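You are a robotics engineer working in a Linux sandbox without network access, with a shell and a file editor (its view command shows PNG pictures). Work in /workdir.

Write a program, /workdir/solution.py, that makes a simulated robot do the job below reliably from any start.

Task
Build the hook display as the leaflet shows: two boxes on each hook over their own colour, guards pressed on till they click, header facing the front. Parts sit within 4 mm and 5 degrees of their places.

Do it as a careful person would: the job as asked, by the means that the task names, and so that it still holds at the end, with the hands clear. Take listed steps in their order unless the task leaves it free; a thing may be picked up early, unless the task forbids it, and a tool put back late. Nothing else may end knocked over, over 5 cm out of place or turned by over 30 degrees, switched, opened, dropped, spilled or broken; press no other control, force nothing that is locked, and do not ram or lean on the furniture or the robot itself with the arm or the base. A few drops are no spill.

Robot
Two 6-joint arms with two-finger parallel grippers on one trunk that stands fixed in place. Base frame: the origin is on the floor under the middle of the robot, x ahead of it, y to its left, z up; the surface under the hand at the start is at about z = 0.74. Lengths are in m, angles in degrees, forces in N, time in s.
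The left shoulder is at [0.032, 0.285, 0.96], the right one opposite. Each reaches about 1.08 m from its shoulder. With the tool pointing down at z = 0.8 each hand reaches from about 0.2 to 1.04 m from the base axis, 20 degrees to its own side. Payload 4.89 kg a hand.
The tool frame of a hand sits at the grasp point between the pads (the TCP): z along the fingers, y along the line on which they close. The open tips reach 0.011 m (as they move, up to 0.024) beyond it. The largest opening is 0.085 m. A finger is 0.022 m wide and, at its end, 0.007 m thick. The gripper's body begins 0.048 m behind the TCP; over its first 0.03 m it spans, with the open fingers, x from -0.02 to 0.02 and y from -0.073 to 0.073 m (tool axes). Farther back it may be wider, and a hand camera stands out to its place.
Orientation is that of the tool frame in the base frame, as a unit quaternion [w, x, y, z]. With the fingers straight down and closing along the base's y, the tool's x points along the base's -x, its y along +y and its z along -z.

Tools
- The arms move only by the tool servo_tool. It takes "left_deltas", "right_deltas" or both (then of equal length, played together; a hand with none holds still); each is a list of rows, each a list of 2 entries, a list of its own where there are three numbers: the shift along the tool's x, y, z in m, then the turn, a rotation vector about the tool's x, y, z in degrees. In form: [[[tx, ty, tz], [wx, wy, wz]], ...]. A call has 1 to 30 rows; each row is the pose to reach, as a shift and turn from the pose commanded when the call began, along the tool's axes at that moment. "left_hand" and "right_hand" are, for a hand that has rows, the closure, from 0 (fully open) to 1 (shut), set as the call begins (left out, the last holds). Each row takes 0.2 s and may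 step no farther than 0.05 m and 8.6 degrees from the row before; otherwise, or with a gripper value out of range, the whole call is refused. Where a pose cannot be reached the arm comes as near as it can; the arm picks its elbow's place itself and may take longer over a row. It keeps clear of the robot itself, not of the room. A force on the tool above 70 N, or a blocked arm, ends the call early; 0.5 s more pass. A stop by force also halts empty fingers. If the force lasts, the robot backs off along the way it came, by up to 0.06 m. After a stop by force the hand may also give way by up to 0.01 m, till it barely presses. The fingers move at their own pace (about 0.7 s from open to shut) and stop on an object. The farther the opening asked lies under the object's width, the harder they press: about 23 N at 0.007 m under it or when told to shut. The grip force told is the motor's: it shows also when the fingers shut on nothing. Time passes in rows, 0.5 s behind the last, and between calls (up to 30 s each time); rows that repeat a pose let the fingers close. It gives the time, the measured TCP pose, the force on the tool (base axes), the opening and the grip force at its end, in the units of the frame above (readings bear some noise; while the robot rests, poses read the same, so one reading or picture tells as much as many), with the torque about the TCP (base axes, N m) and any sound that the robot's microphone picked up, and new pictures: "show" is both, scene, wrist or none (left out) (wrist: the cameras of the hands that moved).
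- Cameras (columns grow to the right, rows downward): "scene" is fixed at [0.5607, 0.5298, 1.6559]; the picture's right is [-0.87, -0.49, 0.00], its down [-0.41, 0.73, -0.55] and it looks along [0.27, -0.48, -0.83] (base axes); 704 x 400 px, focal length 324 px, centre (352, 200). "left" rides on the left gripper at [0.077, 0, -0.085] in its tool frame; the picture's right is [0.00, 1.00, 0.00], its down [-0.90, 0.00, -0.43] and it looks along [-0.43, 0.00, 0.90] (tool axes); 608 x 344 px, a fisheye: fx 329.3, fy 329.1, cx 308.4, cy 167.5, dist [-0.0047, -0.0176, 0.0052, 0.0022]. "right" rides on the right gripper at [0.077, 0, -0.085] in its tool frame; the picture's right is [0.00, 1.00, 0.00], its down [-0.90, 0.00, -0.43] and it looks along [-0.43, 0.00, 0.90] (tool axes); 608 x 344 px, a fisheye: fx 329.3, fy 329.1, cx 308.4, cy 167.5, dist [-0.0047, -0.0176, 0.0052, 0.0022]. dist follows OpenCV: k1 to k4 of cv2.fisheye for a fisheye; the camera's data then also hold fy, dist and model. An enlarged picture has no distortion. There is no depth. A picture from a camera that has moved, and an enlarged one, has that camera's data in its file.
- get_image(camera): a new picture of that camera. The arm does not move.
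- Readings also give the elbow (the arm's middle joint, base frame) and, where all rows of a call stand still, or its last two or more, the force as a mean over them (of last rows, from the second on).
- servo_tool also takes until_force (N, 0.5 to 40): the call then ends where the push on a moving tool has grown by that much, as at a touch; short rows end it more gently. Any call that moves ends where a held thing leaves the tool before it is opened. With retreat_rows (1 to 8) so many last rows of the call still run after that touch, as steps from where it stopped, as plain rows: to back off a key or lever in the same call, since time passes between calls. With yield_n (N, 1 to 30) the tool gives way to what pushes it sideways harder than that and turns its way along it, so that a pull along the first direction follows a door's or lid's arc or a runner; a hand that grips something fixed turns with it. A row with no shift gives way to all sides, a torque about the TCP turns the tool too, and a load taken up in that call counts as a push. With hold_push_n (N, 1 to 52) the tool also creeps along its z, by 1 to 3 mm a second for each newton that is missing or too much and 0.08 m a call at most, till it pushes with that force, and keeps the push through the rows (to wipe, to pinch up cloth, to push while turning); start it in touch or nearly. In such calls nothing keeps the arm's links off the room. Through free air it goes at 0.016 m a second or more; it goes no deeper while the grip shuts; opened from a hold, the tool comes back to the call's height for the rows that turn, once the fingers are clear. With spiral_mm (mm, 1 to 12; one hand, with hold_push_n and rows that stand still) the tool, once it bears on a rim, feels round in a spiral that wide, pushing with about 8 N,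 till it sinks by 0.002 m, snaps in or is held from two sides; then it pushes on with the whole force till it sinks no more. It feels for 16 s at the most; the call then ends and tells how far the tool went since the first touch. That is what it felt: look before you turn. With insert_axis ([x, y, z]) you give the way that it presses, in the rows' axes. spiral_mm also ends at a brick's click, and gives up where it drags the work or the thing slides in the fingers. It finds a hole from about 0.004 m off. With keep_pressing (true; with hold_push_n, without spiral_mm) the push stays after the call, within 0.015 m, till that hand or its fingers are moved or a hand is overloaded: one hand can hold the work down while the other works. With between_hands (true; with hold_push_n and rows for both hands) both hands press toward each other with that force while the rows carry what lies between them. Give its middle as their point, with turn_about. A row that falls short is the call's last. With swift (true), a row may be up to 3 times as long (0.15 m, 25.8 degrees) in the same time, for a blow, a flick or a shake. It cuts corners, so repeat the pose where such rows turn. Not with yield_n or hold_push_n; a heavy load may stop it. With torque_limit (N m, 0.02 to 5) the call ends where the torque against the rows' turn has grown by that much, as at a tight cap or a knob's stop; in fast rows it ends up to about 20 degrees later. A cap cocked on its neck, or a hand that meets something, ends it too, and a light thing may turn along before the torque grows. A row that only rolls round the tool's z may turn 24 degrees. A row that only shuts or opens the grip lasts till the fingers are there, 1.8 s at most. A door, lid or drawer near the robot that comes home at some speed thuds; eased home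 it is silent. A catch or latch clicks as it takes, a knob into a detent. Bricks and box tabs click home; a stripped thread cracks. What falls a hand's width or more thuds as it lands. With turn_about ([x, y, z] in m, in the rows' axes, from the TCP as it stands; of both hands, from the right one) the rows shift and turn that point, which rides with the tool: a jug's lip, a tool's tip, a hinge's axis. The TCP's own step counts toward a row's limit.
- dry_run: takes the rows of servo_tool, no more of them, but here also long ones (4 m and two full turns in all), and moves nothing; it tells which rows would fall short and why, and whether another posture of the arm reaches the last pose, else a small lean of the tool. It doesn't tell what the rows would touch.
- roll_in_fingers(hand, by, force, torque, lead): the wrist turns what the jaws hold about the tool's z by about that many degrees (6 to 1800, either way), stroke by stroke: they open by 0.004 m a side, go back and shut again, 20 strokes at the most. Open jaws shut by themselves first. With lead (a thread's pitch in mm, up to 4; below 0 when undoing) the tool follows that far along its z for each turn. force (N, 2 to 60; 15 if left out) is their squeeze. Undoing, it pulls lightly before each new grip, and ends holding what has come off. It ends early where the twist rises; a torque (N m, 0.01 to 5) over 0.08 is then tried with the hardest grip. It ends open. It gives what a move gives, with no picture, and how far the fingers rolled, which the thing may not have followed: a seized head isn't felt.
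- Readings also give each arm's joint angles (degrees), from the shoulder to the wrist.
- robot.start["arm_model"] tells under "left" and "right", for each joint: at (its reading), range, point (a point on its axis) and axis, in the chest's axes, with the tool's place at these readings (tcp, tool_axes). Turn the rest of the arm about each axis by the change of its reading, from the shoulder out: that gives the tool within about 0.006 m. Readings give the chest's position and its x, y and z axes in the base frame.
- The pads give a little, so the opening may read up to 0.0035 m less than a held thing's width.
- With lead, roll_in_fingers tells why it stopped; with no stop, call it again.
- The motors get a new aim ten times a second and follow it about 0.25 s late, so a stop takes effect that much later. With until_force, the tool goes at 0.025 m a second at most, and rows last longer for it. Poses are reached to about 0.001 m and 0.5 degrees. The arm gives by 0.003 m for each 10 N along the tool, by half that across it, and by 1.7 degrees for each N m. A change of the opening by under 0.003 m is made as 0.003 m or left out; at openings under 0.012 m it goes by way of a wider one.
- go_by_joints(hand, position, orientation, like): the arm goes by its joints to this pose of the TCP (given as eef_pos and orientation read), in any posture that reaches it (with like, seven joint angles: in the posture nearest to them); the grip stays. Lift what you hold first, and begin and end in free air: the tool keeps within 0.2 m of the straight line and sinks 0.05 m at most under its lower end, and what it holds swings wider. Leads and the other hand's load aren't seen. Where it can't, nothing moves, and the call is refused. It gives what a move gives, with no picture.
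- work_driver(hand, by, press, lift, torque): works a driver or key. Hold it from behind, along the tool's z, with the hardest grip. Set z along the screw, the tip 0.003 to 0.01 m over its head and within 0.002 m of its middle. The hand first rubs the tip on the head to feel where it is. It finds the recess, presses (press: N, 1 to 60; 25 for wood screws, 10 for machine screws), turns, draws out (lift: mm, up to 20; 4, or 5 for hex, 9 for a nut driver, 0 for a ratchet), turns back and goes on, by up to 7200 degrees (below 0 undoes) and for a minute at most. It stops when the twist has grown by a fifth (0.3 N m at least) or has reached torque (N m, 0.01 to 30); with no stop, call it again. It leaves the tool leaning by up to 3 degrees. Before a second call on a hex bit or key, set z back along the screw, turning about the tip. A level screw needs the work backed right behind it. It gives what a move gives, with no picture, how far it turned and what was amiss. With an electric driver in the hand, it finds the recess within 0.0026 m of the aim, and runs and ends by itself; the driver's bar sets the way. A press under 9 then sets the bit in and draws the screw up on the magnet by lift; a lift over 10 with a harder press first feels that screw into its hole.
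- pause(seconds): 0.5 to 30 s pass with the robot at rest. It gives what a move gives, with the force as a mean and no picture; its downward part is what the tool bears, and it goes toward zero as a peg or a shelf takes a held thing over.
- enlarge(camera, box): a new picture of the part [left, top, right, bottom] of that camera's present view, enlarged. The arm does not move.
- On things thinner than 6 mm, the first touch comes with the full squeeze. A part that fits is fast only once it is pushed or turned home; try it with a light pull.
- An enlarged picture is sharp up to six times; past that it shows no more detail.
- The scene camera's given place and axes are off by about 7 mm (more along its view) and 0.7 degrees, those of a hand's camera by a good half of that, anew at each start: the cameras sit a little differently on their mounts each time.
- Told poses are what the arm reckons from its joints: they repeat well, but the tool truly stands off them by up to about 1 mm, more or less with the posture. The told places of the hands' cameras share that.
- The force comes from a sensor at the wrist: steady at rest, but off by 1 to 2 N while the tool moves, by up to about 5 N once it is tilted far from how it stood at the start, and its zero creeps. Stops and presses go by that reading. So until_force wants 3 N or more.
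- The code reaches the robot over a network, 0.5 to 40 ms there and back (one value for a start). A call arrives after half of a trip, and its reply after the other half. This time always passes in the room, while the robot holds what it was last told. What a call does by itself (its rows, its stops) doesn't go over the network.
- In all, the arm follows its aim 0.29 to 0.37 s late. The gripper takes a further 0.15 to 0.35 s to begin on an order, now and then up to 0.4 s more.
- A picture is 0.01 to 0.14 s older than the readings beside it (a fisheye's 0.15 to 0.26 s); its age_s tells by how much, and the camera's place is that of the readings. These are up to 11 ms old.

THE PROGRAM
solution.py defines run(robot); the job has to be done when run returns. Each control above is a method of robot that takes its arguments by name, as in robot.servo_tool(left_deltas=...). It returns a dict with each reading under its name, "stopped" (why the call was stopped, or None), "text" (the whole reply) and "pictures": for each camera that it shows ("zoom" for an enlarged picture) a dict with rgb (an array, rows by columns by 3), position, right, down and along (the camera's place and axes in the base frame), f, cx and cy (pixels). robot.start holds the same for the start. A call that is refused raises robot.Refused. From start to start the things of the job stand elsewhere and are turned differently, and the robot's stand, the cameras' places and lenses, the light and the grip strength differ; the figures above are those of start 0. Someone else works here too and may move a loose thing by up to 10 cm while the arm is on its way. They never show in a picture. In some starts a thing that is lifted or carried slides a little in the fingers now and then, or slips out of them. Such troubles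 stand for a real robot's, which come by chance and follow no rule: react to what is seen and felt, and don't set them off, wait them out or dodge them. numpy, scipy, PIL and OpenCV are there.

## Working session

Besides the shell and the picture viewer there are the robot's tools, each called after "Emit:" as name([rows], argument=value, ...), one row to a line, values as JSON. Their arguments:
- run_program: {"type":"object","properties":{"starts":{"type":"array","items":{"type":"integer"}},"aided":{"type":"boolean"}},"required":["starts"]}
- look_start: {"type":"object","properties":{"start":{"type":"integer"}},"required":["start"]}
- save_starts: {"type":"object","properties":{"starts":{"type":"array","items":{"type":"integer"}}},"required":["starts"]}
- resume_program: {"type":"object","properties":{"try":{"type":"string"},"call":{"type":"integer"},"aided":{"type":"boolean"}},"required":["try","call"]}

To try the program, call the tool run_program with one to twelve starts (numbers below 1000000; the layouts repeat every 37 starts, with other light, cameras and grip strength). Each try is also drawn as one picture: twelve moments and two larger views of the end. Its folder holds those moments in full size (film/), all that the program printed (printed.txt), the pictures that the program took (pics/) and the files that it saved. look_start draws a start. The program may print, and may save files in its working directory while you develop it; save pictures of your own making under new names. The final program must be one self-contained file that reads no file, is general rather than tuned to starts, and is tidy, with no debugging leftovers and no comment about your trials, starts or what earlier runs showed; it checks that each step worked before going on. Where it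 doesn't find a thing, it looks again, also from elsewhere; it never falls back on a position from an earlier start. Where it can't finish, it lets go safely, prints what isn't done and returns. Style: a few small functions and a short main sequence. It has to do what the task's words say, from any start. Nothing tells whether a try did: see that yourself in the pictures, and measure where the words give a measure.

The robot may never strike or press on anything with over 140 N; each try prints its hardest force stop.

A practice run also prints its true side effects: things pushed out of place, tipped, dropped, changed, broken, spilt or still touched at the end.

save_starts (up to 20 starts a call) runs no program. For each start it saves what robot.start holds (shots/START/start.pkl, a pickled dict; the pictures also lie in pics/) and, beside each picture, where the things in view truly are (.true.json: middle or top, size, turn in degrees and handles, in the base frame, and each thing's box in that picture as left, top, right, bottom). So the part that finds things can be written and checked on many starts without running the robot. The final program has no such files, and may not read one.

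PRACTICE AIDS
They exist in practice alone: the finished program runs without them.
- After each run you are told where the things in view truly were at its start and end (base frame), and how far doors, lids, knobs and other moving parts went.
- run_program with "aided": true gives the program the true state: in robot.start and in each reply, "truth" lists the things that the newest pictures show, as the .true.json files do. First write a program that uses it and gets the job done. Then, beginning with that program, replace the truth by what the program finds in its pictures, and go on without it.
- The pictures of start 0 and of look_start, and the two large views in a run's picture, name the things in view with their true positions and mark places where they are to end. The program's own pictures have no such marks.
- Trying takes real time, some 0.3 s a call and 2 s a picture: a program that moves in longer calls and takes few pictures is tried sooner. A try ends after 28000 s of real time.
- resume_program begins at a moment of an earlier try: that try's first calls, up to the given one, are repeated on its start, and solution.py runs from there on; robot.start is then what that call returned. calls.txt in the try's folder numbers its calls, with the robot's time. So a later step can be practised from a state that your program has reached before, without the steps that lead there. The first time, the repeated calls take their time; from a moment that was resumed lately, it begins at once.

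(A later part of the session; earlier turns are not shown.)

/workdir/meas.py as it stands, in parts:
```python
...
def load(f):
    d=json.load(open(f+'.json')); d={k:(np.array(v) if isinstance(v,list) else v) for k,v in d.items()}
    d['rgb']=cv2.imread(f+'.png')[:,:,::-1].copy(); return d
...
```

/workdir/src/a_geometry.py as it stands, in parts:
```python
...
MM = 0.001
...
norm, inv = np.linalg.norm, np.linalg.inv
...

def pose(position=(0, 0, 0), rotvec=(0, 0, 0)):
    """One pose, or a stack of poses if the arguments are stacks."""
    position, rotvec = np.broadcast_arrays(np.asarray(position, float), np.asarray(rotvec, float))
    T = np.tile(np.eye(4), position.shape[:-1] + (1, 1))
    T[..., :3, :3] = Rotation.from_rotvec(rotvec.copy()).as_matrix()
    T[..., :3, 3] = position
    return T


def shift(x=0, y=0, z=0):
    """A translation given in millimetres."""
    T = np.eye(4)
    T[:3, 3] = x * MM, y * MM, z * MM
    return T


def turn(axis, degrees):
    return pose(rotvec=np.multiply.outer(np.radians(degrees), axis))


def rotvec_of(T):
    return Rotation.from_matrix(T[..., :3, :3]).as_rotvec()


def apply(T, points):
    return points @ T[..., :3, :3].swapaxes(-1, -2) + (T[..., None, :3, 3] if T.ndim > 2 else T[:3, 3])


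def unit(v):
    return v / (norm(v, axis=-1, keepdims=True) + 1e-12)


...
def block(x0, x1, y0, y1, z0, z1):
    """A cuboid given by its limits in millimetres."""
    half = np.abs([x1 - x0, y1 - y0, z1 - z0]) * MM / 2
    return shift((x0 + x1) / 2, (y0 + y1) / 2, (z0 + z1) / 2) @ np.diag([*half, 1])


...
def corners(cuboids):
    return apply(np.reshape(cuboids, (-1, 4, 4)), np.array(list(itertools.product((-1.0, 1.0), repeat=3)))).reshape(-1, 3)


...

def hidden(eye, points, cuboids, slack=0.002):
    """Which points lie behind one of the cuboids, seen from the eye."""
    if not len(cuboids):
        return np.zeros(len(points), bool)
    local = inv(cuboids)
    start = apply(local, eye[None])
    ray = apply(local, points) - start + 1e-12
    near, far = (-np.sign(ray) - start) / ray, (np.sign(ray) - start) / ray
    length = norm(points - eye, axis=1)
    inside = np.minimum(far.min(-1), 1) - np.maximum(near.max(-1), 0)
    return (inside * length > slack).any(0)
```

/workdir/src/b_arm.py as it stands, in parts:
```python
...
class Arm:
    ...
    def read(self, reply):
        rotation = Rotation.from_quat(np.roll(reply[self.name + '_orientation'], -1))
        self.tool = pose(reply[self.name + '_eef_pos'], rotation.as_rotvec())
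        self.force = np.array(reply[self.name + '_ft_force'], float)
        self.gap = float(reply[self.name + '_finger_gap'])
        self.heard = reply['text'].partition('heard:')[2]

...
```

View /workdir/v/m.png

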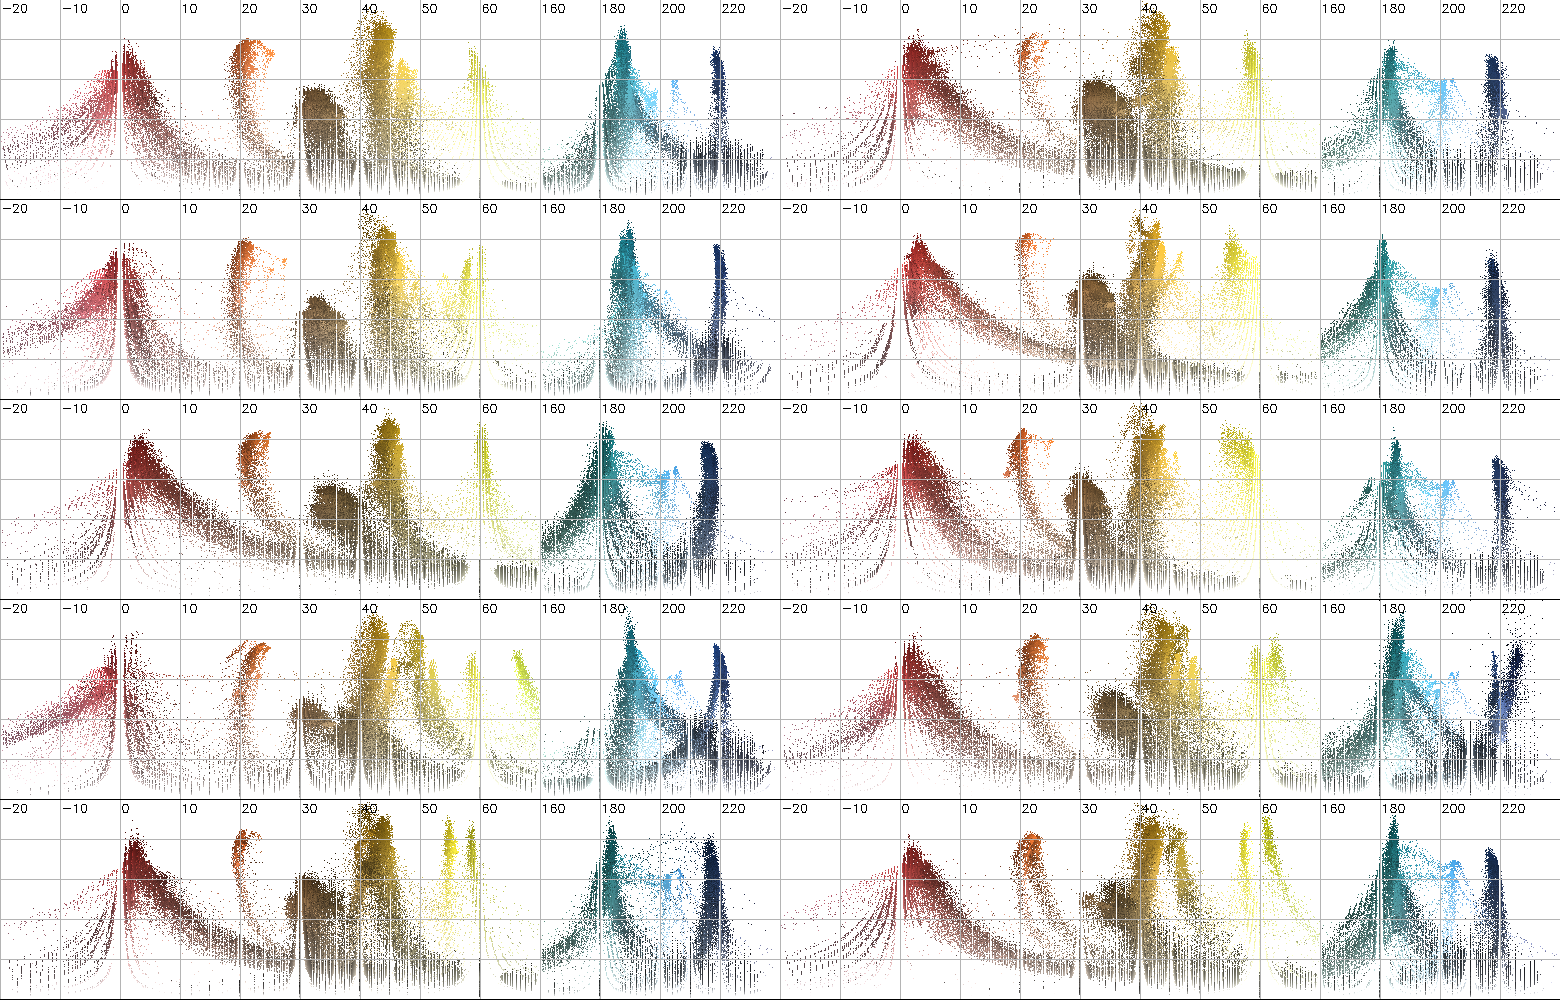

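```bash
cd /workdir/src && python3 - <<'E'
s=open('a_geometry.py').read()
i=s.index("def hidden(")
s=s[:i]+'''def behind(eye, points, cuboids):
    """For each cuboid and each point, whether the cuboid hides the point from the eye."""
    local = inv(cuboids)
    start = apply(local, eye[None])
    ray = apply(local, points) - start + 1e-12
    near, far = (-np.sign(ray) - start) / ray, (np.sign(ray) - start) / ray
    inside = np.minimum(far.min(-1), 1) - np.maximum(near.max(-1), 0)
    return inside * norm(points - eye, axis=1) > 1.2 * MM
'''
open('a_geometry.py','w').write(s)
E
cat > c_parts.py <<'E'

# ---------------------------------------------------------------- the parts

def slab(*limits):
    return corners(block(*limits))


def lathe(*rings):
    """A round solid about z from (height, radius) rings in millimetres."""
    angles = np.radians(np.arange(0, 360, 20))
    return np.array([(r * np.cos(a), r * np.sin(a), z) for z, r in rings for a in angles]) * MM


def rectangle(width, height):
    return np.array([(-width, -height, 0), (width, -height, 0), (width, height, 0), (-width, height, 0)]) * MM / 2


class Kind:
    """The shape of a part: convex solids for collisions, and points along its edges for finding it in pictures.

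    marks are printed or cut outlines, each a pose whose z is the face's normal and a polygon in that pose.
    """

    def __init__(self, name, colour, solids, marks=(), spacing=6):
        self.name, self.colour, self.spacing = name, colour, spacing * MM
        self.cuboids = np.array([block(*np.stack([s.min(0), s.max(0)], 1).ravel() / MM) for s in solids])
        self.hull = ConvexHull(np.concatenate(solids))
        self.centre = (self.hull.min_bound + self.hull.max_bound) / 2
        edges = [edge + (part,) for part, solid in enumerate(solids) for edge in self.edges_of(solid)]
        for T, polygon in marks:
            outline = apply(T, polygon)
            edges += [(a, b, T[:3, 2], T[:3, 2], True, -1) for a, b in zip(outline, np.roll(outline, 1, 0))]
        samples = [(a + (b - a) * (k + 0.5) / count, unit(b - a), (m, n), sharp, part) for a, b, m, n, sharp, part in edges
                   for count in [max(1, int(norm(b - a) / self.spacing))] for k in range(count)]
        samples = [s for s in samples if not self.covered(s[0], s[2], s[4])]
        order = np.random.default_rng(0).permutation(len(samples))
        self.points, self.tangents, self.normals, self.sharp, self.part = (np.array(c)[order] for c in zip(*samples))

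    @staticmethod
    def edges_of(solid):
        hull = ConvexHull(solid)
        for i, (face, neighbours) in enumerate(zip(hull.simplices, hull.neighbors)):
            for k, j in enumerate(neighbours):
                m, n = hull.equations[[i, j], :3]
                if i < j and m @ n < 0.999:
                    yield (*solid[np.delete(face, k)], m, n, m @ n < 0.6)

    def covered(self, point, normals, part):
        """Whether another solid of this part joins on at an edge point."""
        probes = point + 0.3 * MM * np.array([normals[0] - normals[1] / 2, normals[1] - normals[0] / 2])
        inside = np.abs(apply(inv(self.cuboids), probes)).max(-1).min(-1) < 1
        return part >= 0 and np.delete(inside, part).any()

    def showing(self, eye, samples):
        """Which edge samples are outlines or creases for an eye, or a stack of eyes, in the part's frame."""
        normals = self.normals[samples]
        first, second = (eye @ n.T > (n * self.points[samples]).sum(-1) for n in (normals[:, 0], normals[:, 1]))
        return (first != second) | (first & second & self.sharp[samples])

    def standing(self, down):
        """The pose in which the part lies on the plane z = 0 with about this direction pointing down."""
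        face = self.hull.equations[np.argmax(self.hull.equations[:, :3] @ down)]
        axis = np.cross(face[:3], -Z)
        T = pose(rotvec=unit(axis if norm(axis) > 1e-6 else Y) * np.arccos(np.clip(-face[2], -1, 1)))
        T[:3, 3] = -apply(T, self.centre) * [1, 1, 0] - face[3] * Z
        return T


def on_faces(half_thickness, y, z):
    """Poses for marks on a part's front and back face; their x is the part's y or -y, their y is up."""
    return [turn(Z, a) @ shift(half_thickness, y, z) @ turn(Z, 90) @ turn(X, 90) for a in (0, 180)]


def box_kind(colour):
    hole = np.array([(-7, 0, 0), (7, 0, 0), (7, 7, 0), (0, 13.5, 0), (-7, 7, 0)]) * MM
    tab = np.concatenate([slab(-1.25, 1.25, -22, 22, 70, 90), slab(-1.25, 1.25, -18, 18, 70, 94)])
    return Kind(colour + ' box', colour, [slab(-11, 11, -25, 25, 0, 70), tab],
                [(T, rectangle(42.5, 25.5)) for T in on_faces(11, 0, 51.2)] + [(T, hole) for T in on_faces(1.25, 0, 75)])


HOOK_PLACES = (76, 0, -76)
LABELS = [shift(-58, y, 16) for y in HOOK_PLACES]
ROD_TIP = np.array([-84.5, 0, -31]) * MM
BOXES = {colour: box_kind(colour) for colour in ('teal', 'yellow', 'red')}
FOOT = Kind('foot', 'dark', [slab(-78, 78, -128, 128, 0, 16), slab(29, 51, -122, 122, 16, 46)],
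            [(T, rectangle(28, 62)) for T in LABELS], spacing=8)
PANEL = Kind('panel', 'any', [slab(-3, 3, -114, 114, 0, 157)]
             + [slab(-3, 3, s * a, s * b, 157, 165) for s in (1, -1) for a, b in ((10.7, 65.3), (86.7, 114))]
             + [slab(-3, 3, s * 25, s * 51, 165, 179) for s in (1, -1)],
             [(T, rectangle(3.6, 3.6)) for column in range(12) for row in range(7)
              for T in on_faces(3, 18.43 * (column - 5.5), 145.4 - 18 * row)])
HOOK = Kind('hook', 'any', [slab(-6.5, -3.5, -10, 10, -39, -3), slab(-6.5, 6.5, -10, 10, -3, 0), slab(3.5, 6.5, -10, 10, -22, -3),
                            apply(shift(z=-31) @ turn(Y, -90), lathe((6.5, 2.5), (82, 2.5), (84.5, 1)))], spacing=4)
GUARD = Kind('guard', 'orange', [lathe((0, 9), (17.5, 9), (20, 7))],
             [(turn(X, 180), lathe((0, 4.2))[::2])])
HEADER = Kind('header', 'blue', [slab(-9, 9, -110, 110, 0, 18),
                                 np.concatenate([slab(-2, 2, -110, 110, 18, 50), slab(-2, 2, -104, 104, 18, 56)])], spacing=8)
HOLDER = Kind('panel holder', 'wood', [slab(-30, 30, -125, 125, 0, 26)], spacing=8)
REST = Kind('hook rest', 'wood', [slab(-29, 29, -75, 75, 0, 8), slab(8, 14, -75, 75, 8, 56)])
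LEAFLET = Kind('leaflet', 'any', [apply(turn(Y, 25), slab(0, 3, -215, 215, 0, 300))], spacing=20)


class Thing:
    """A part and where it is believed to be."""

    def __init__(self, kind, place):
        self.kind, self.pose = kind, place

    def cuboids(self):
        return self.pose @ self.kind.cuboids

    def centre(self):
        return apply(self.pose, self.kind.centre)

E
cat > d_vision.py <<'E'

# ---------------------------------------------------------------- seeing

#            hue (degrees), saturation, brightness
COLOURS = {'red': ((-18, 11), (0.38, 1), (0.1, 1)), 'orange': ((15, 30), (0.58, 1), (0.2, 1)),
           'wood': ((26, 41), (0.3, 0.66), (0.15, 1)), 'yellow': ((38, 56), (0.5, 1), (0.15, 1)),
           'teal': ((170, 199), (0.33, 1), (0.1, 1)), 'blue': ((208, 228), (0.46, 1), (0.08, 1)),
           'dark': ((-30, 330), (0, 0.5), (0, 0.48)), 'any': ((-30, 330), (0, 1), (0, 1))}
DIRECTIONS = 12


def sample(image, pixels):
    """Interpolated values of an image at an (n, m, 2) array of pixel positions."""
    return cv2.remap(image, pixels.astype(np.float32), None, cv2.INTER_LINEAR)


class View:
    """A picture from a hand's camera, with its edges and colours."""

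    def __init__(self, picture, arm, robot_body):
        self.arm, self.robot_body = arm, robot_body
        self.f, self.middle = picture['f'], np.array([picture['cx'], picture['cy']]) - 0.5
        self.told = np.eye(4)
        self.told[:3] = np.array([picture[key] for key in ('right', 'down', 'along', 'position')]).T
        rgb = cv2.GaussianBlur(np.asarray(picture['rgb'], np.float32) / 255, (0, 0), 0.9)
        self.size = np.array(rgb.shape[1::-1])
        self.hsv = cv2.cvtColor(rgb, cv2.COLOR_RGB2HSV)
        self.hsv[..., 0] = (self.hsv[..., 0] + 30) % 360 - 30
        self.lab = cv2.cvtColor(rgb, cv2.COLOR_RGB2LAB)
        dx, dy = (cv2.Sobel(self.lab, cv2.CV_32F, *order, scale=1 / 8) for order in ((1, 0), (0, 1)))
        xx, xy, yy = (dx * dx).sum(2), (dx * dy).sum(2), (dy * dy).sum(2)
        angle = np.arctan2(2 * xy, xx - yy) / 2
        strength = np.sqrt((xx + yy + np.hypot(xx - yy, 2 * xy)) / 2)
        self.noise = max(0.2, float(np.percentile(strength, 40)))
        slopes = [(100 * strength * f(angle)).astype(np.int16) for f in (np.cos, np.sin)]
        self.edges = cv2.Canny(*slopes, 250 * self.noise, 450 * self.noise, L2gradient=True) > 0
        self.edge_direction = (angle / np.pi + 0.5) * DIRECTIONS
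        self.distances = {}

    def camera(self, mount_error=None):
        error = self.arm.mount_error if mount_error is None else mount_error
        return self.told @ pose(error[:3], error[3:])

    def project(self, points, mount_error=None):
        """Pixel positions of points, and the size of a pixel at each of them."""
        local = apply(inv(self.camera(mount_error)), points)
        scale = np.maximum(local[..., 2], 0.01) / self.f
        return local[..., :2] / scale[..., None] + self.middle, scale

    def sees(self, points, cuboids):
        """Which points are in the picture and hidden neither by the robot nor by the cuboids."""
        pixels, _ = self.project(points)
        seen = np.all((pixels > 3) & (pixels < self.size - 4), axis=1)
        seen[seen] = ~behind(self.camera()[:3, 3], points[seen], np.concatenate([self.robot_body, cuboids])).any(0)
        return seen

    def mask(self, colour):
        return cv2.inRange(self.hsv, *np.array(COLOURS[colour], float).T).astype(np.float32) / 255

    def edge_distances(self, colour):
        """For each direction, every pixel's distance to the nearest such edge beside that colour."""
        if colour not in self.distances:
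            near = cv2.dilate(cv2.medianBlur(self.mask(colour), 3), np.ones((5, 5))) > 0
            maps = []
            for k in range(DIRECTIONS):
                aligned = np.abs((self.edge_direction - k + DIRECTIONS / 2) % DIRECTIONS - DIRECTIONS / 2) < 1.2
                maps.append(cv2.distanceTransform((~(self.edges & near & aligned)).astype(np.uint8), cv2.DIST_L2, 3))
            self.distances[colour] = np.minimum(maps, 255).astype(np.uint8)
        return self.distances[colour]


def visible_samples(kind, place, view, others):
    """The edge samples of a part that this view shows."""
    eye = apply(inv(place), view.camera()[:3, 3])
    samples = np.flatnonzero(kind.showing(eye, slice(None)))
    own = behind(eye, kind.points[samples], kind.cuboids) & (np.arange(len(kind.cuboids))[:, None] != kind.part[samples])
    samples = samples[~own.any(0)]
    return samples[view.sees(apply(place, kind.points[samples]), others)]


def likeness(kind, places, sights, width):
    """For each candidate pose, the share of the part's edges that the pictures show, to within width."""
    hits, total = np.zeros(len(places)), np.zeros(len(places))
    for view, samples in sights:
        local = (inv(view.camera()) @ places).astype(np.float32)
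        points = apply(local, kind.points[samples].astype(np.float32))
        tangents = kind.tangents[samples].astype(np.float32) @ local[:, :3, :3].swapaxes(1, 2)
        depth = np.maximum(points[..., 2], 0.01)
        x, y = points[..., 0] / depth, points[..., 1] / depth
        angle = np.arctan2(tangents[..., 1] - y * tangents[..., 2], tangents[..., 0] - x * tangents[..., 2])
        u, v = (np.rint(c * view.f + m).astype(int) for c, m in zip((x, y), view.middle))
        shown = kind.showing(inv(local)[:, :3, 3], samples) & (u >= 0) & (u < view.size[0]) & (v >= 0) & (v < view.size[1])
        direction = np.rint(angle * (DIRECTIONS / np.pi)).astype(int) % DIRECTIONS
        distance = view.edge_distances(kind.colour)[direction, v * shown, u * shown]
        hits += (shown * np.maximum(0, 1 - (distance / (width * view.f / depth + 1.5)) ** 2)).sum(1)
        total += shown.sum(1)
    return hits / (total + 3)


def nudged(kind, place, steps, axes):
    """The pose after small shifts and turns about the part's centre, along the given axes."""
    frame = axes.copy()
    frame[:3, 3] = apply(place, kind.centre)
    return frame @ pose(steps[..., :3], steps[..., 3:]) @ inv(frame) @ place


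def freedom(x=0.0, y=0.0, z=0.0, about_x=0.0, about_y=0.0, about_z=0.0):
    """How far a pose may be off, in millimetres and degrees."""
    return np.concatenate([np.array([x, y, z]) * MM, np.radians([about_x, about_y, about_z])]) + 1e-6


def search(kind, place, views, others, spread, axes=np.eye(4), tries=300):
    """The pose near this one that fits the pictures best, by a shrinking random search."""
    rng = np.random.default_rng(1)
    mean, covariance = np.zeros(6), np.diag(spread ** 2)
    for width in np.geomspace(max(1.5 * MM, 0.7 * spread[:3].max()), 0.8 * MM, 4):
        now = nudged(kind, place, mean, axes)
        sights = [(view, visible_samples(kind, now, view, others)[:110]) for view in views]
        for _ in range(2):
            steps = np.vstack([mean, rng.multivariate_normal(mean, covariance, tries)])
            scores = likeness(kind, nudged(kind, place, steps, axes), sights, width) - 0.004 * ((steps / spread) ** 2).sum(1)
            best = steps[np.argsort(-scores)[:tries // 15]]
            mean, covariance = best[:3].mean(0), 0.25 * covariance + 0.9 * np.cov(best.T)
    return nudged(kind, place, mean, axes)


def matches(kind, place, view, others, reach):
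    """Pairs the part's visible edge samples with the nearest strong edges across them in the picture."""
    samples = visible_samples(kind, place, view, others)
    if len(samples) < 3:
        return None
    points = kind.points[samples]
    pixels, scale = view.project(apply(place, points))
    along = unit(view.project(apply(place, points + MM * kind.tangents[samples]))[0] - pixels)
    across = along[:, ::-1] * [1, -1]
    offsets = np.linspace(-1, 1, 25) * (reach / scale[:, None] + 2)
    line = pixels[:, None] + offsets[..., None] * across[:, None]
    slope = norm(sum(sample(view.lab, line + (0.7 * across + t * along)[:, None])
                     - sample(view.lab, line - (0.7 * across - t * along)[:, None]) for t in (-1, 0, 1)), axis=-1) / 4.2
    peaks = (slope[:, 1:-1] > slope[:, :-2]) & (slope[:, 1:-1] >= slope[:, 2:]) & (slope[:, 1:-1] > 2.5 * view.noise)
    rank = peaks * np.sqrt(slope[:, 1:-1]) * np.exp(-1.2 * np.linspace(-1, 1, 25)[1:-1] ** 2)
    rows = np.flatnonzero(peaks.any(1))
    best = rank[rows].argmax(1) + 1
    left, top, right = (slope[rows, best + k] for k in (-1, 0, 1))
    offset = offsets[rows, best] + (offsets[rows, 1] - offsets[rows, 0]) * (right - left) / (2 * (2 * top - left - right))
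    weight = across[rows] / np.hypot(0.6, 0.25 * MM / scale[rows, None])
    return view, points[rows], pixels[rows] + offset[:, None] * across[rows], weight


def misfit(pairs, place, mount_error=None):
    """Robust residuals of matched edge samples."""
    view, points, pixels, weight = pairs
    error = ((view.project(apply(place, points), mount_error)[0] - pixels) * weight).sum(1)
    return 0.5 * np.sign(error) * np.sqrt(np.log1p(error ** 2))


def refine(kind, place, views, others, spread, axes=np.eye(4)):
    """Fits a nearly right pose to the edges with sub-pixel precision."""
    step = np.zeros(6)
    for reach in (1.6 * MM, 0.9 * MM):
        now = nudged(kind, place, step * spread, axes)
        found = [pairs for view in views if (pairs := matches(kind, now, view, others, reach))]
        step = least_squares(lambda s: np.concatenate(
            [s] + [misfit(pairs, nudged(kind, place, s * spread, axes)) for pairs in found]), step, max_nfev=12).x
    return nudged(kind, place, step * spread, axes)


def quality(kind, place, views, others):
    """The share of the part's visible edges that are found just where they should be."""
    sights = [(view, visible_samples(kind, place, view, others)) for view in views]
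    return likeness(kind, place[None], sights, 0.8 * MM)[0]


def fit(kind, place, views, others, spread, axes=np.eye(4)):
    """The best pose near this one and its quality."""
    place = refine(kind, search(kind, place, views, others, spread, axes), views, others, spread, axes)
    return place, quality(kind, place, views, others)


def calibrate(arms, foot, views, others):
    """Fits the foot's pose and how each hand's camera sits on its mount to pictures of the foot."""
    spread = np.concatenate([freedom(30, 30, about_z=10)] + [freedom(4, 4, 4, 0.5, 0.5, 0.5)] * len(arms))
    start, found = foot.pose, []

    def unpack(values):
        steps = (values * spread).reshape(-1, 6)
        return nudged(FOOT, start, steps[0], np.eye(4)), dict(zip(arms, steps[1:]))

    def residuals(values):
        place, errors = unpack(values)
        return np.concatenate([values] + [misfit(pairs, place, errors[pairs[0].arm]) for pairs in found])

    for view in views:
        seen, score = fit(FOOT, start, [view], others, freedom(7, 7, 3, 0.5, 0.5, 1))
        if score > 0.4:
            found.append(matches(FOOT, seen, view, others, MM))
    values = least_squares(residuals, np.concatenate([np.zeros(6)] + [arm.mount_error for arm in arms]) / spread).x
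    foot.pose, errors = unpack(values)
    for arm in arms:
        arm.mount_error = errors[arm]
    return len(found)

E
cat > /workdir/dev.py <<'E'
import pickle, glob, json, time, sys
for f in sorted(glob.glob('/workdir/src/[a-e]_*.py')): exec(compile(open(f).read(), f, 'exec'))
np.set_printoptions(precision=2, suppress=True, linewidth=170)
class FakeArm:
    def __init__(s, name): s.name=name; s.mount_error=np.zeros(6)
NONE=np.zeros((0,4,4))
def load_views(d):
    arms={n:FakeArm(n) for n in ('left','right')}; V=[]; truth={}
    for p in pickle.load(open(d+'/views.pkl','rb')):
        v=View(p,arms[p['arm']],p['bodies']); v.rgb=p['rgb']; V.append(v)
    s=int(d.split('start')[-1])%37
    for c in ('scene','left','right'):
        for t in json.load(open(f'/workdir/shots/{s}/pics/000_{c}.true.json'))['things']: truth[(t['name'],tuple(t['centre']))]=t
    for p in pickle.load(open(d+'/views.pkl','rb')):
        for t in p['truth'] or []: truth[(t['name'],tuple(t['centre']))]=t
    return list(arms.values()),V,list(truth.values())
def draw(view, things, others=NONE, scale=1, crop=None):
    im=cv2.resize(view.rgb,None,fx=scale,fy=scale,interpolation=cv2.INTER_CUBIC)
    for t in things:
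        oth=np.concatenate([others]+[o.cuboids() for o in things if o is not t])
        s=visible_samples(t.kind,t.pose,view,oth)
        if not len(s): continue
        for e in (0,):
            a=view.project(apply(t.pose,t.kind.points[s]-0.0008*t.kind.tangents[s]))[0]; b=view.project(apply(t.pose,t.kind.points[s]+0.0008*t.kind.tangents[s]))[0]
            for p,q in zip(a,b): cv2.line(im,tuple((((p+.5)*scale-.5)*16).astype(int).tolist()),tuple((((q+.5)*scale-.5)*16).astype(int).tolist()),(255,0,255),1,cv2.LINE_AA,4)
    if crop is not None:
        c=(view.project(crop[0][None])[0][0]*scale).astype(int); h=crop[1]
        im=np.pad(im,((2000,2000),(2000,2000),(0,0)))[c[1]+2000-h:c[1]+2000+h,c[0]+2000-h:c[0]+2000+h]
    return im
def sheet(ims,cols,out='/workdir/v/m.png',scale=1):
    ims=list(ims)
    while len(ims)%cols: ims.append(np.zeros_like(ims[0]))
    m=np.vstack([np.hstack(ims[i:i+cols]) for i in range(0,len(ims),cols)])
    cv2.imwrite(out,cv2.resize(m,None,fx=scale,fy=scale,interpolation=cv2.INTER_AREA)[:,:,::-1])
E
cat > /tmp/t.py <<'E'
exec(open('/workdir/dev.py').read())
for d in sorted(glob.glob('/workdir/runs/013_*')):
    t0=time.time(); arms,V,truth=load_views(d); t1=time.time()
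    F=[t for t in truth if t['name']=='display foot']
    foot=Thing(FOOT,pose(F[0]['centre'][:2]+[.74]) if F else pose([.895,-.1,.74]))
    p0=foot.pose[:3,3].copy()
    n=calibrate(arms,foot,V[:6],NONE); e6=[a.mount_error*[1e3,1e3,1e3,57,57,57] for a in arms]; f6=(foot.pose[:3,3]-p0)*1e3
    n2=calibrate(arms,foot,V,NONE)
    print(d[-7:],bool(F),n,n2,f6[:2],(foot.pose[:2,3]-p0[:2])*1e3,np.degrees(rotvec_of(foot.pose))[2:],'t %.1f %.1f'%(t1-t0,time.time()-t1), np.array([quality(FOOT,foot.pose,[v],NONE) for v in V]))
    for a,e in zip(arms,e6): print('     ',e,a.mount_error*[1e3,1e3,1e3,57,57,57])
sheet([draw(V[i],[foot],scale=1.3) for i in (6,8,9,11)],2)
E
python3 /tmp/t.py
```

```text
_start1 True 6 6 [-0.51  0.24] [0.22 1.26] [0.19] t 0.7 2.3 [0.52 0.54 0.73 0.9  0.84 0.89 0.95 0.92 0.8  0.45 0.5  0.19]
      [-1.67  2.36  1.86 -0.31 -0.08 -0.36] [-1.92  2.9   3.34 -0.23 -0.   -0.46]
      [-4.07 -0.62 -2.25 -0.4  -0.19  0.17] [0. 0. 0. 0. 0. 0.]
start11 True 6 12 [-1.73  0.24] [-1.12  0.17] [-0.14] t 0.6 2.4 [0.96 0.82 0.85 0.9  0.9  0.87 0.95 0.89 0.71 0.96 0.92 0.75]
      [ 1.09 -0.4  -0.84  0.18 -0.54  0.07] [-2.5  -2.26 -1.84 -0.06 -0.12 -0.04]
      [-2.55  1.81  4.23  0.25 -0.03 -0.37] [-0.84  0.73  3.81  0.01 -0.24 -0.42]
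start14 True 6 0 [-0.47  1.19] [-0.47  1.19] [-0.18] t 0.5 1.8 [0.7  0.58 0.52 0.53 0.52 0.59 0.45 0.19 0.33 0.51 0.43 0.41]
      [-1.29 -1.93 -5.53 -0.12 -0.21  0.1 ] [0. 0. 0. 0. 0. 0.]
      [ -0.19   4.78 -10.85   0.18   0.29   0.4 ] [0. 0. 0. 0. 0. 0.]
start15 True 6 6 [-1.15 -0.06] [-0.22  0.27] [-0.23] t 0.5 2.2 [0.98 0.91 0.85 0.54 0.67 0.48 0.48 0.56 0.35 0.93 0.9  0.85]
      [ 2.43 -0.79 -6.81  0.28 -0.19  0.22] [-0. -0. -0.  0. -0. -0.]
      [-3.33 -2.06  6.03  0.44  0.37  0.09] [-1.51 -2.39  5.85  0.32  0.15  0.12]
start16 True 6 12 [-0.09 -0.03] [ 0.38 -0.  ] [-0.03] t 0.5 3.0 [0.94 0.88 0.86 0.91 0.9  0.9  0.93 0.9  0.81 0.89 0.92 0.84]
      [ 1.12 -4.39  8.86 -0.06  0.35 -0.31] [ 0.1  -4.43 10.1  -0.07  0.45 -0.37]
      [ 1.25 -3.09  3.05  0.02  0.14 -0.07] [ 1.82 -3.99  5.83 -0.1   0.12 -0.05]
start17 True 6 12 [-0.57  0.78] [0.27 1.16] [0.2] t 0.5 3.4 [0.94 0.93 0.92 0.92 0.91 0.94 0.95 0.93 0.62 0.91 0.91 0.67]
      [ 4.75  0.44  1.23 -0.26 -0.41 -0.01] [ 2.33  1.46 -0.02 -0.24 -0.06  0.09]
      [-10.83   3.28   0.86   0.14  -0.18  -0.15] [-6.51  0.67  1.17 -0.27 -0.67 -0.15]
start19 True 6 6 [-0.72  0.52] [-0.7   0.03] [-0.09] t 0.5 3.3 [0.96 0.82 0.84 0.34 0.49 0.53 0.49 0.42 0.32 0.9  0.86 0.74]
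      [ 2.69 -1.82 -3.36  0.19 -0.75 -0.06] [ 0.  0.  0. -0.  0.  0.]
      [-3.47 -3.93  5.77  0.44 -0.24  0.13] [-3.78 -6.04  8.39  0.25 -0.22  0.23]
_start4 True 6 12 [-0.79  0.51] [-0.11  0.64] [0.1] t 0.5 3.0 [0.9  0.95 0.89 0.91 0.91 0.94 0.94 0.92 0.76 0.88 0.93 0.7 ]
      [ 8.55 -3.74 -1.22  0.06  0.   -0.02] [ 8.2  -4.14 -1.12  0.04  0.07 -0.18]
      [-4.16  1.41  0.47  0.1   0.41  0.33] [-3.36  3.39  2.25  0.28  0.34  0.23]
_start8 True 6 6 [-0.96 -0.12] [-0.05  0.61] [-0.05] t 0.5 2.2 [0.96 0.93 0.86 0.8  0.67 0.63 0.69 0.42 0.93 0.93 0.79]
      [ 5.16 -1.44 -3.04  0.03 -0.14 -0.06] [-0. -0. -0.  0.  0.  0.]
      [-4.02 -2.96  2.03 -0.09 -0.14 -0.  ] [-3.84 -4.18  2.87 -0.3  -0.1   0.14]
_start9 True 6 0 [0.62 0.01] [0.62 0.01] [-0.14] t 0.5 1.8 [0.83 0.83 0.54 0.83 0.64 0.75 0.55 0.6  0.56 0.26 0.77 0.71]
      [-0.8  -1.14 -3.01 -0.31 -0.1  -0.13] [0. 0. 0. 0. 0. 0.]
      [-4.09 -3.8  -3.76 -0.15  0.21  0.23] [0. 0. 0. 0. 0. 0.]
```

```bash
cd /workdir && python3 - <<'E'
s=open('src/d_vision.py').read()
s=s.replace("        self.arm, self.robot_body = arm, robot_body\n","        self.arm = arm\n        self.robot_body = robot_body[norm(robot_body[:, :3, 3] - picture['position'], axis=1) > 0.045]\n")
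s=s.replace("freedom(4, 4, 4, 0.5, 0.5, 0.5)","freedom(4, 4, 6, 0.4, 0.4, 0.4)").replace("freedom(7, 7, 3, 0.5, 0.5, 1)","freedom(7, 7, 6, 0.5, 0.5, 1)")
open('src/d_vision.py','w').write(s)
E
python3 /tmp/t.py
```

```text
_start1 True 6 12 [-0.55  0.21] [-0.25  0.47] [0.1] t 0.7 2.7 [0.95 0.91 0.81 0.9  0.84 0.86 0.9  0.88 0.7  0.91 0.89 0.76]
      [-1.74  2.48  1.79 -0.3  -0.07 -0.34] [-1.73  2.26  3.92 -0.31 -0.11 -0.41]
      [-3.95 -0.51 -2.07 -0.38 -0.21  0.18] [-4.33 -0.21  0.42 -0.35 -0.1   0.17]
start11 True 6 12 [-1.63  0.08] [-1.12  0.16] [-0.14] t 0.6 2.5 [0.96 0.82 0.85 0.9  0.9  0.93 0.95 0.89 0.72 0.96 0.92 0.76]
      [ 0.56 -0.58 -1.12  0.16 -0.48  0.04] [-2.5  -2.23 -1.83 -0.06 -0.12 -0.04]
      [-4.33  1.65  5.46  0.25  0.19 -0.26] [-0.89  0.79  3.8   0.02 -0.23 -0.41]
start14 True 6 12 [-0.4   1.19] [0.1  0.51] [-0.11] t 0.5 2.3 [0.91 0.85 0.87 0.81 0.96 0.9  0.91 0.9  0.83 0.91 0.85 0.88]
      [-1.41 -1.79 -5.65 -0.11 -0.18  0.11] [-4.99 -2.93 -6.84 -0.29  0.21  0.06]
      [  0.16   4.8  -11.03   0.17   0.25   0.38] [  2.19   3.82 -10.07   0.02   0.     0.31]
start15 True 6 12 [-1.13 -0.15] [-0.34  0.07] [-0.01] t 0.5 2.4 [0.97 0.9  0.88 0.89 0.81 0.93 0.88 0.86 0.91 0.92 0.89 0.83]
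      [ 2.13 -0.82 -7.03  0.26 -0.16  0.22] [-0.52 -1.42 -6.85  0.16  0.15  0.17]
      [-3.57 -2.52  6.14  0.37  0.4   0.05] [-1.93 -2.82  5.78  0.25  0.21  0.04]
start16 True 6 12 [-0.12  0.02] [ 0.27 -0.  ] [-0.01] t 0.5 3.1 [0.94 0.88 0.86 0.91 0.9  0.89 0.92 0.91 0.82 0.88 0.91 0.84]
      [ 1.45 -4.52  9.14 -0.07  0.3  -0.33] [ 0.73 -4.47 10.59 -0.07  0.35 -0.38]
      [ 1.58 -3.6   3.46 -0.04  0.11 -0.08] [ 1.76 -4.01  5.88 -0.1   0.13 -0.05]
start17 True 6 12 [-0.56  0.79] [0.37 1.1 ] [0.19] t 0.5 3.0 [0.95 0.93 0.92 0.92 0.91 0.93 0.95 0.92 0.61 0.91 0.91 0.69]
      [ 4.68  0.61  1.17 -0.25 -0.4   0.  ] [ 2.1   1.55 -0.29 -0.24 -0.02  0.07]
      [-10.83   3.16   0.97   0.13  -0.18  -0.14] [-6.67  0.78  1.1  -0.26 -0.65 -0.13]
start19 True 6 12 [-0.81  0.31] [-0.62  0.25] [-0.04] t 0.5 2.5 [0.96 0.83 0.85 0.92 0.93 0.88 0.94 0.94 0.81 0.91 0.86 0.76]
      [ 2.01 -1.86 -3.93  0.17 -0.68 -0.01] [ 1.22 -2.29 -2.61  0.12 -0.64 -0.05]
      [-3.73 -4.56  6.59  0.39 -0.23  0.18] [-3.85 -6.01  8.34  0.23 -0.18  0.21]
_start4 True 6 12 [-0.75  0.52] [-0.06  0.68] [0.09] t 0.5 2.9 [0.91 0.95 0.9  0.91 0.91 0.95 0.95 0.93 0.76 0.89 0.93 0.71]
      [ 8.5  -3.74 -1.27  0.06  0.01 -0.03] [ 7.93 -4.05 -1.07  0.04  0.11 -0.17]
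      [-3.87  1.38  0.49  0.09  0.37  0.32] [-3.41  3.48  2.26  0.29  0.35  0.23]
_start8 True 6 11 [-0.98 -0.17] [-0.1   0.23] [0.05] t 0.4 2.2 [0.96 0.93 0.92 0.92 0.94 0.96 0.96 0.93 0.94 0.93 0.75]
      [ 4.99 -1.36 -3.19  0.04 -0.12 -0.04] [ 4.06 -1.43 -3.1  -0.01  0.05 -0.09]
      [-4.9  -3.13  2.03 -0.11 -0.04  0.02] [-3.98 -4.47  2.61 -0.33 -0.11  0.1 ]
_start9 True 6 12 [ 0.74 -0.01] [ 0.82 -0.02] [-0.08] t 0.5 2.6 [0.95 0.93 0.91 0.91 0.73 0.88 0.89 0.83 0.84 0.94 0.95 0.83]
      [-0.98 -1.21 -3.03 -0.32 -0.07 -0.16] [-0.91 -1.86 -1.86 -0.35 -0.12 -0.26]
      [-3.9  -3.64 -3.98 -0.15  0.19  0.23] [-4.99 -4.17 -1.24 -0.19  0.38  0.31]
```

View /workdir/v/m.png

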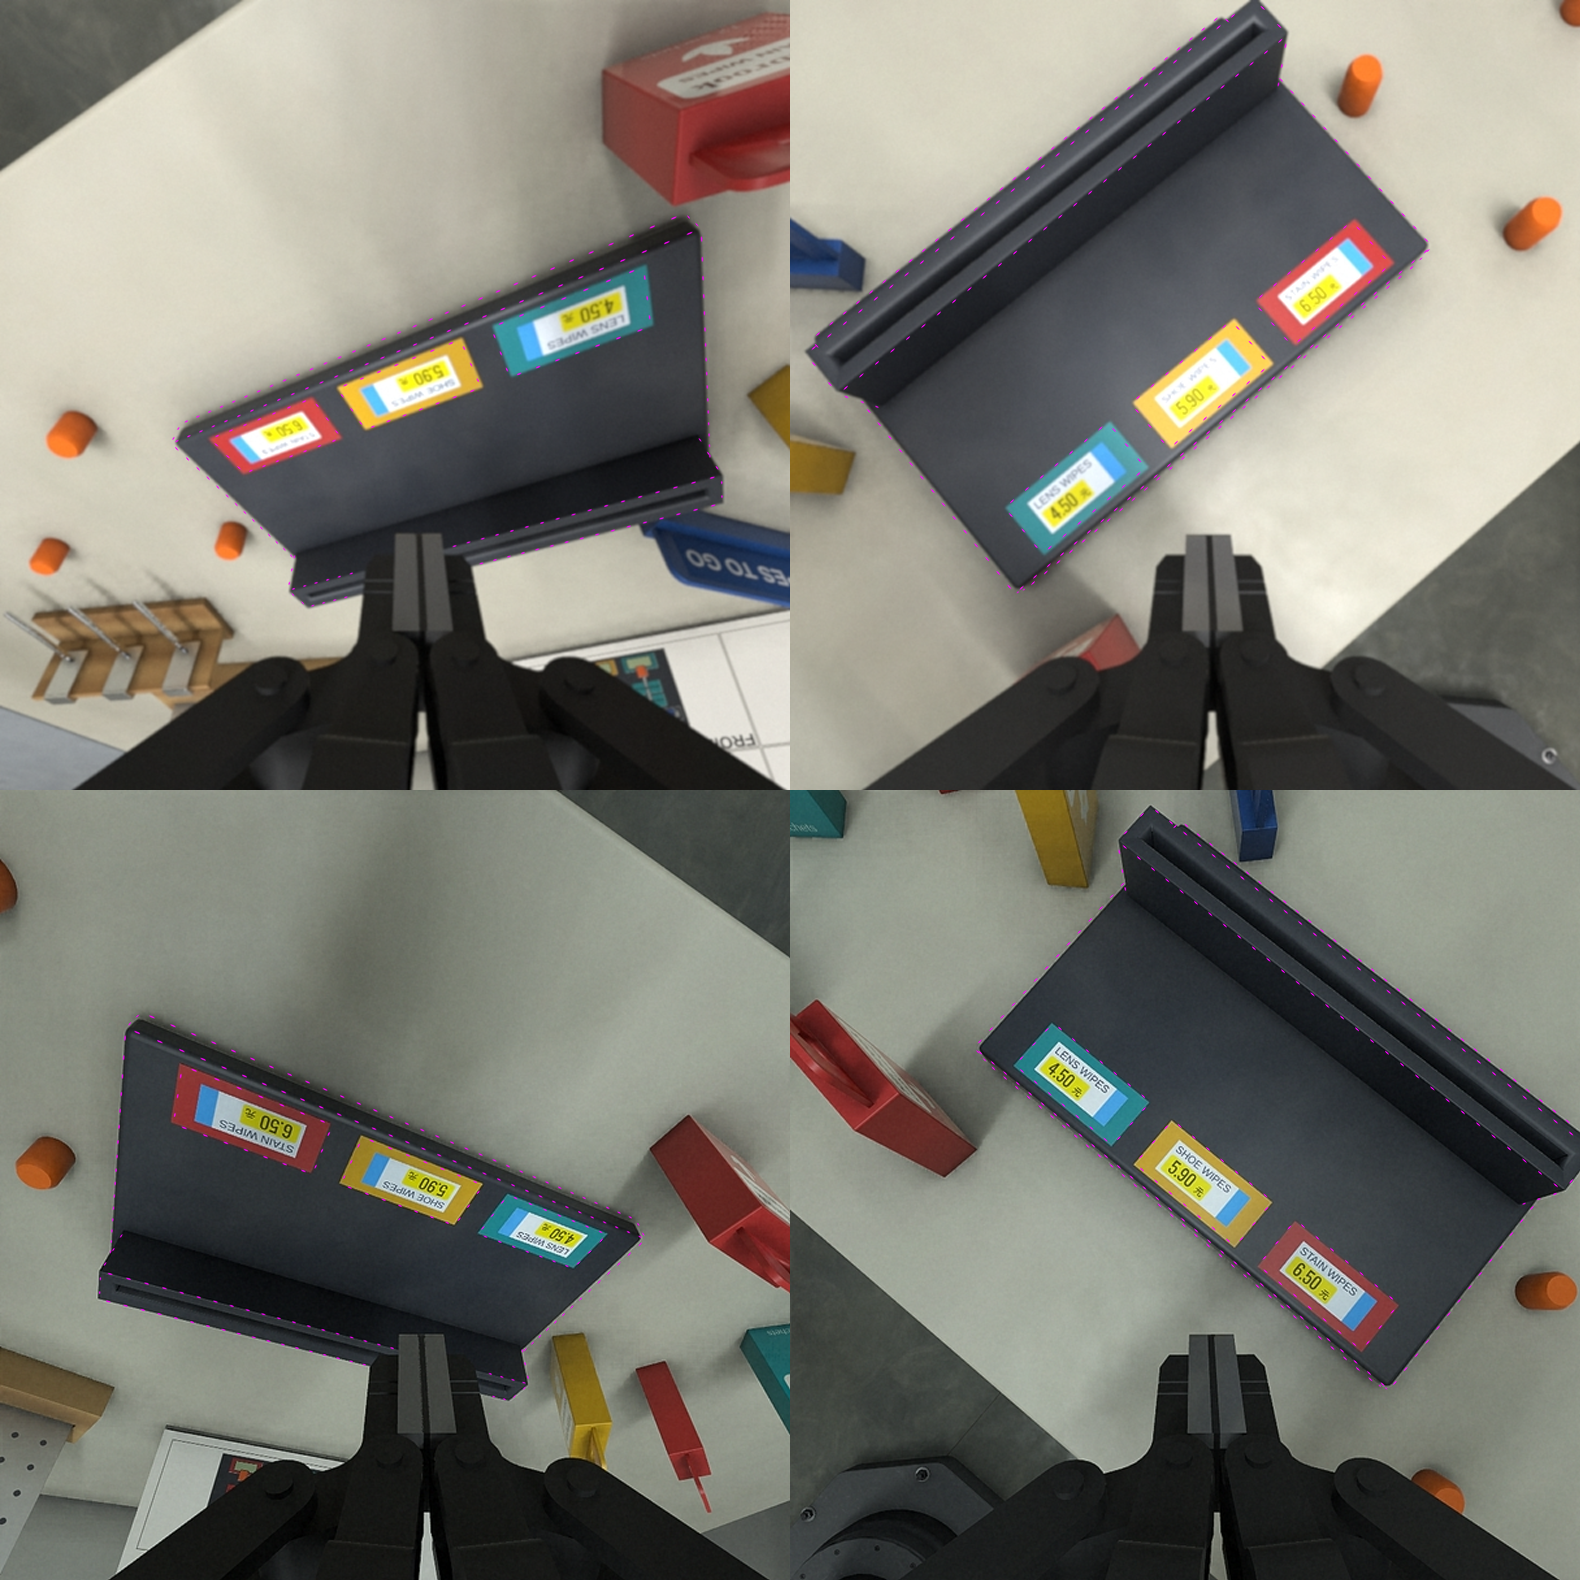

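```bash
cd /workdir && cat >> dev.py <<'E'
def edge_stats(items, reach=0.002):
    """items: (kind, pose, view, others). Median outward offset in mm per edge line, split by silhouette or crease."""
    out={}
    for kind,place,v,oth in items:
        m=matches(kind,place,v,oth,reach)
        if m is None: continue
        _,pts,pix,w=m; uv,sc=v.project(apply(place,pts)); eye=apply(inv(place),v.camera()[:3,3])
        for p,a,b,ww,s in zip(pts,pix,uv,w,sc):
            i=np.argmin(norm(kind.points-p,axis=1)); t=kind.tangents[i]; n=kind.normals[i]; ax=np.argmax(abs(t))
            d=n.sum(0) if kind.part[i]>=0 else abs(np.cross(t,n[0]))
            o=v.project(apply(place,(p+1e-3*unit(d))[None]))[0][0]-b; g=o@unit(ww)*s*1e3
            if abs(g)<0.5: continue
            sil=((eye-p)@n[0]>0)!=((eye-p)@n[1]>0)
            key=(kind.name,int(kind.part[i]),tuple('-' if k==ax else '%g'%round(p[k]*1e3,1) for k in range(3)),'sil' if sil else 'in')
            out.setdefault(key,[]).append((a-b)@unit(ww)*s*1e3/g)
    return out
def show_stats(out,least=40):
    print('; '.join('%d %s %s: %.2f±%.2f'%(k[1],','.join(k[2]),k[3],np.median(v),np.subtract(*np.percentile(v,[75,25]))/1.35) for k,v in sorted(out.items()) if len(v)>=least))
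E
cat > /tmp/t.py <<'E'
exec(open('/workdir/dev.py').read())
items=[]; ims=[]
for d in sorted(glob.glob('/workdir/runs/013_*')):
    arms,V,truth=load_views(d)
    F=[t for t in truth if t['name']=='display foot']
    foot=Thing(FOOT,pose(F[0]['centre'][:2]+[.74]))
    calibrate(arms,foot,V,NONE)
    for v in V[6:]: items.append((FOOT,refine(FOOT,foot.pose,[v],NONE,freedom(1,1,1,.2,.2,.2)),v,NONE))
    P=pickle.load(open(d+'/views.pkl','rb'))
    for i in (6,-2):
        v=V[i]; T=P[i]['tool']; s=4.5
        ys=np.arange(-17,17,1/s); zs=np.arange(32,-8,-1/s)
        G=np.stack(np.broadcast_arrays(11.0,ys[None],zs[:,None]),-1)*1e-3
        im=sample(v.rgb,v.project(apply(T,G.reshape(-1,3)))[0].reshape(len(zs),len(ys),2)); im=(255*(im/255)**0.6).astype('u1')
        im[:,int(17*s)]=(255,0,255); im[int(8*s)]=(255,0,255); ims.append(im)
show_stats(edge_stats(items)); sheet(ims,10)
E
python3 /tmp/t.py
```

```text
-1 -,-107,16 in: -0.93±0.54; -1 -,-31,16 in: -0.48±0.22; -1 -,-45,16 in: -0.15±0.28; -1 -,107,16 in: 0.89±0.48; -1 -,31,16 in: 0.31±0.28; -1 -,45,16 in: 0.04±0.25; -1 -44,-,16 in: -0.13±0.22; -1 -72,-,16 in: -0.67±0.43; 0 -,-128,16 sil: -0.38±0.54; 0 -,128,16 sil: -0.42±0.68; 0 -78,-,0 sil: -1.55±1.62; 0 -78,-,16 in: -0.01±0.36; 0 -78,-128,- sil: -1.04±0.72; 0 -78,128,- sil: -1.14±0.77; 0 78,-,16 sil: -0.38±0.37; 1 -,-122,46 sil: 0.41±0.32; 1 -,122,46 sil: 0.41±0.22; 1 29,-122,- sil: 0.07±0.39; 1 29,122,- sil: 0.05±0.58; 1 51,-,46 sil: 0.16±0.95
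```

View /workdir/v/m.png

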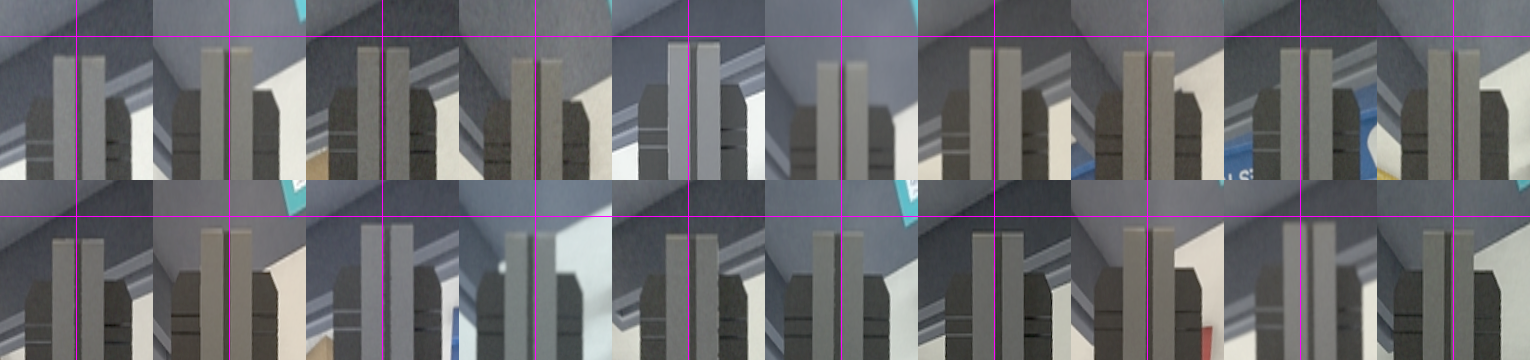

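```bash
cd /workdir && python3 - <<'E'
s=open('src/c_parts.py').read()
s=s.replace('''def slab(*limits):
    return corners(block(*limits))
''','''def slab(*limits, bevel=0):
    """The corners of a cuboid given in millimetres, with its edges bevelled if asked."""
    insets = bevel * np.kron(1 - np.eye(3), [1, -1]) if bevel else np.zeros((1, 6))
    return corners([block(*(limits + inset)) for inset in insets])
''')
s=s.replace("slab(-78, 78, -128, 128, 0, 16)","slab(-78, 78, -128, 128, 0, 16, bevel=1.3)").replace("shift(-58, y, 16)","shift(-58, y, 16.5)")
open('src/c_parts.py','w').write(s)
E
sed -i 's/^show_stats/print(np.array(E)*1e3); show_stats/; s/^items=\[\]/E=[]; items=[]/; s/^    calibrate(arms,foot,V,NONE)/    calibrate(arms,foot,V,NONE); E.append(foot.pose[:2,3]-F[0]["centre"][:2])/; s/print(np.array(E)\*1e3)/print(np.array(E).T*1e3)/' /tmp/t.py; python3 /tmp/t.py
```

```text
[[-0.27 -1.3  -0.15 -0.62  0.43  0.27 -0.63 -0.05  0.17  0.98]
 [ 0.28  0.75  0.6   0.32  0.13  0.87  0.32  0.63  0.49 -0.18]]
-1 -,-107,16.5 in: -0.53±0.21; -1 -,-31,16.5 in: -0.39±0.18; -1 -,-45,16.5 in: -0.07±0.18; -1 -,107,16.5 in: 0.54±0.25; -1 -,31,16.5 in: 0.29±0.27; -1 -,45,16.5 in: -0.13±0.25; -1 -44,-,16.5 in: -0.03±0.73; -1 -72,-,16.5 in: -0.51±0.82; 0 -,-126.7,16 sil: -0.33±0.11; 0 -,-128,14.7 sil: -0.11±0.16; 0 -,126.7,16 sil: -0.44±0.16; 0 -,128,14.7 sil: -0.11±0.19; 0 -78,-,1.3 sil: -0.72±1.05; 0 78,-,14.7 sil: -0.09±0.05; 1 -,-122,46 sil: 0.01±0.32; 1 -,122,46 sil: 0.08±0.35; 1 29,-122,- sil: -0.15±0.29; 1 29,122,- sil: -0.10±0.48; 1 51,-,46 sil: 0.12±0.96
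```

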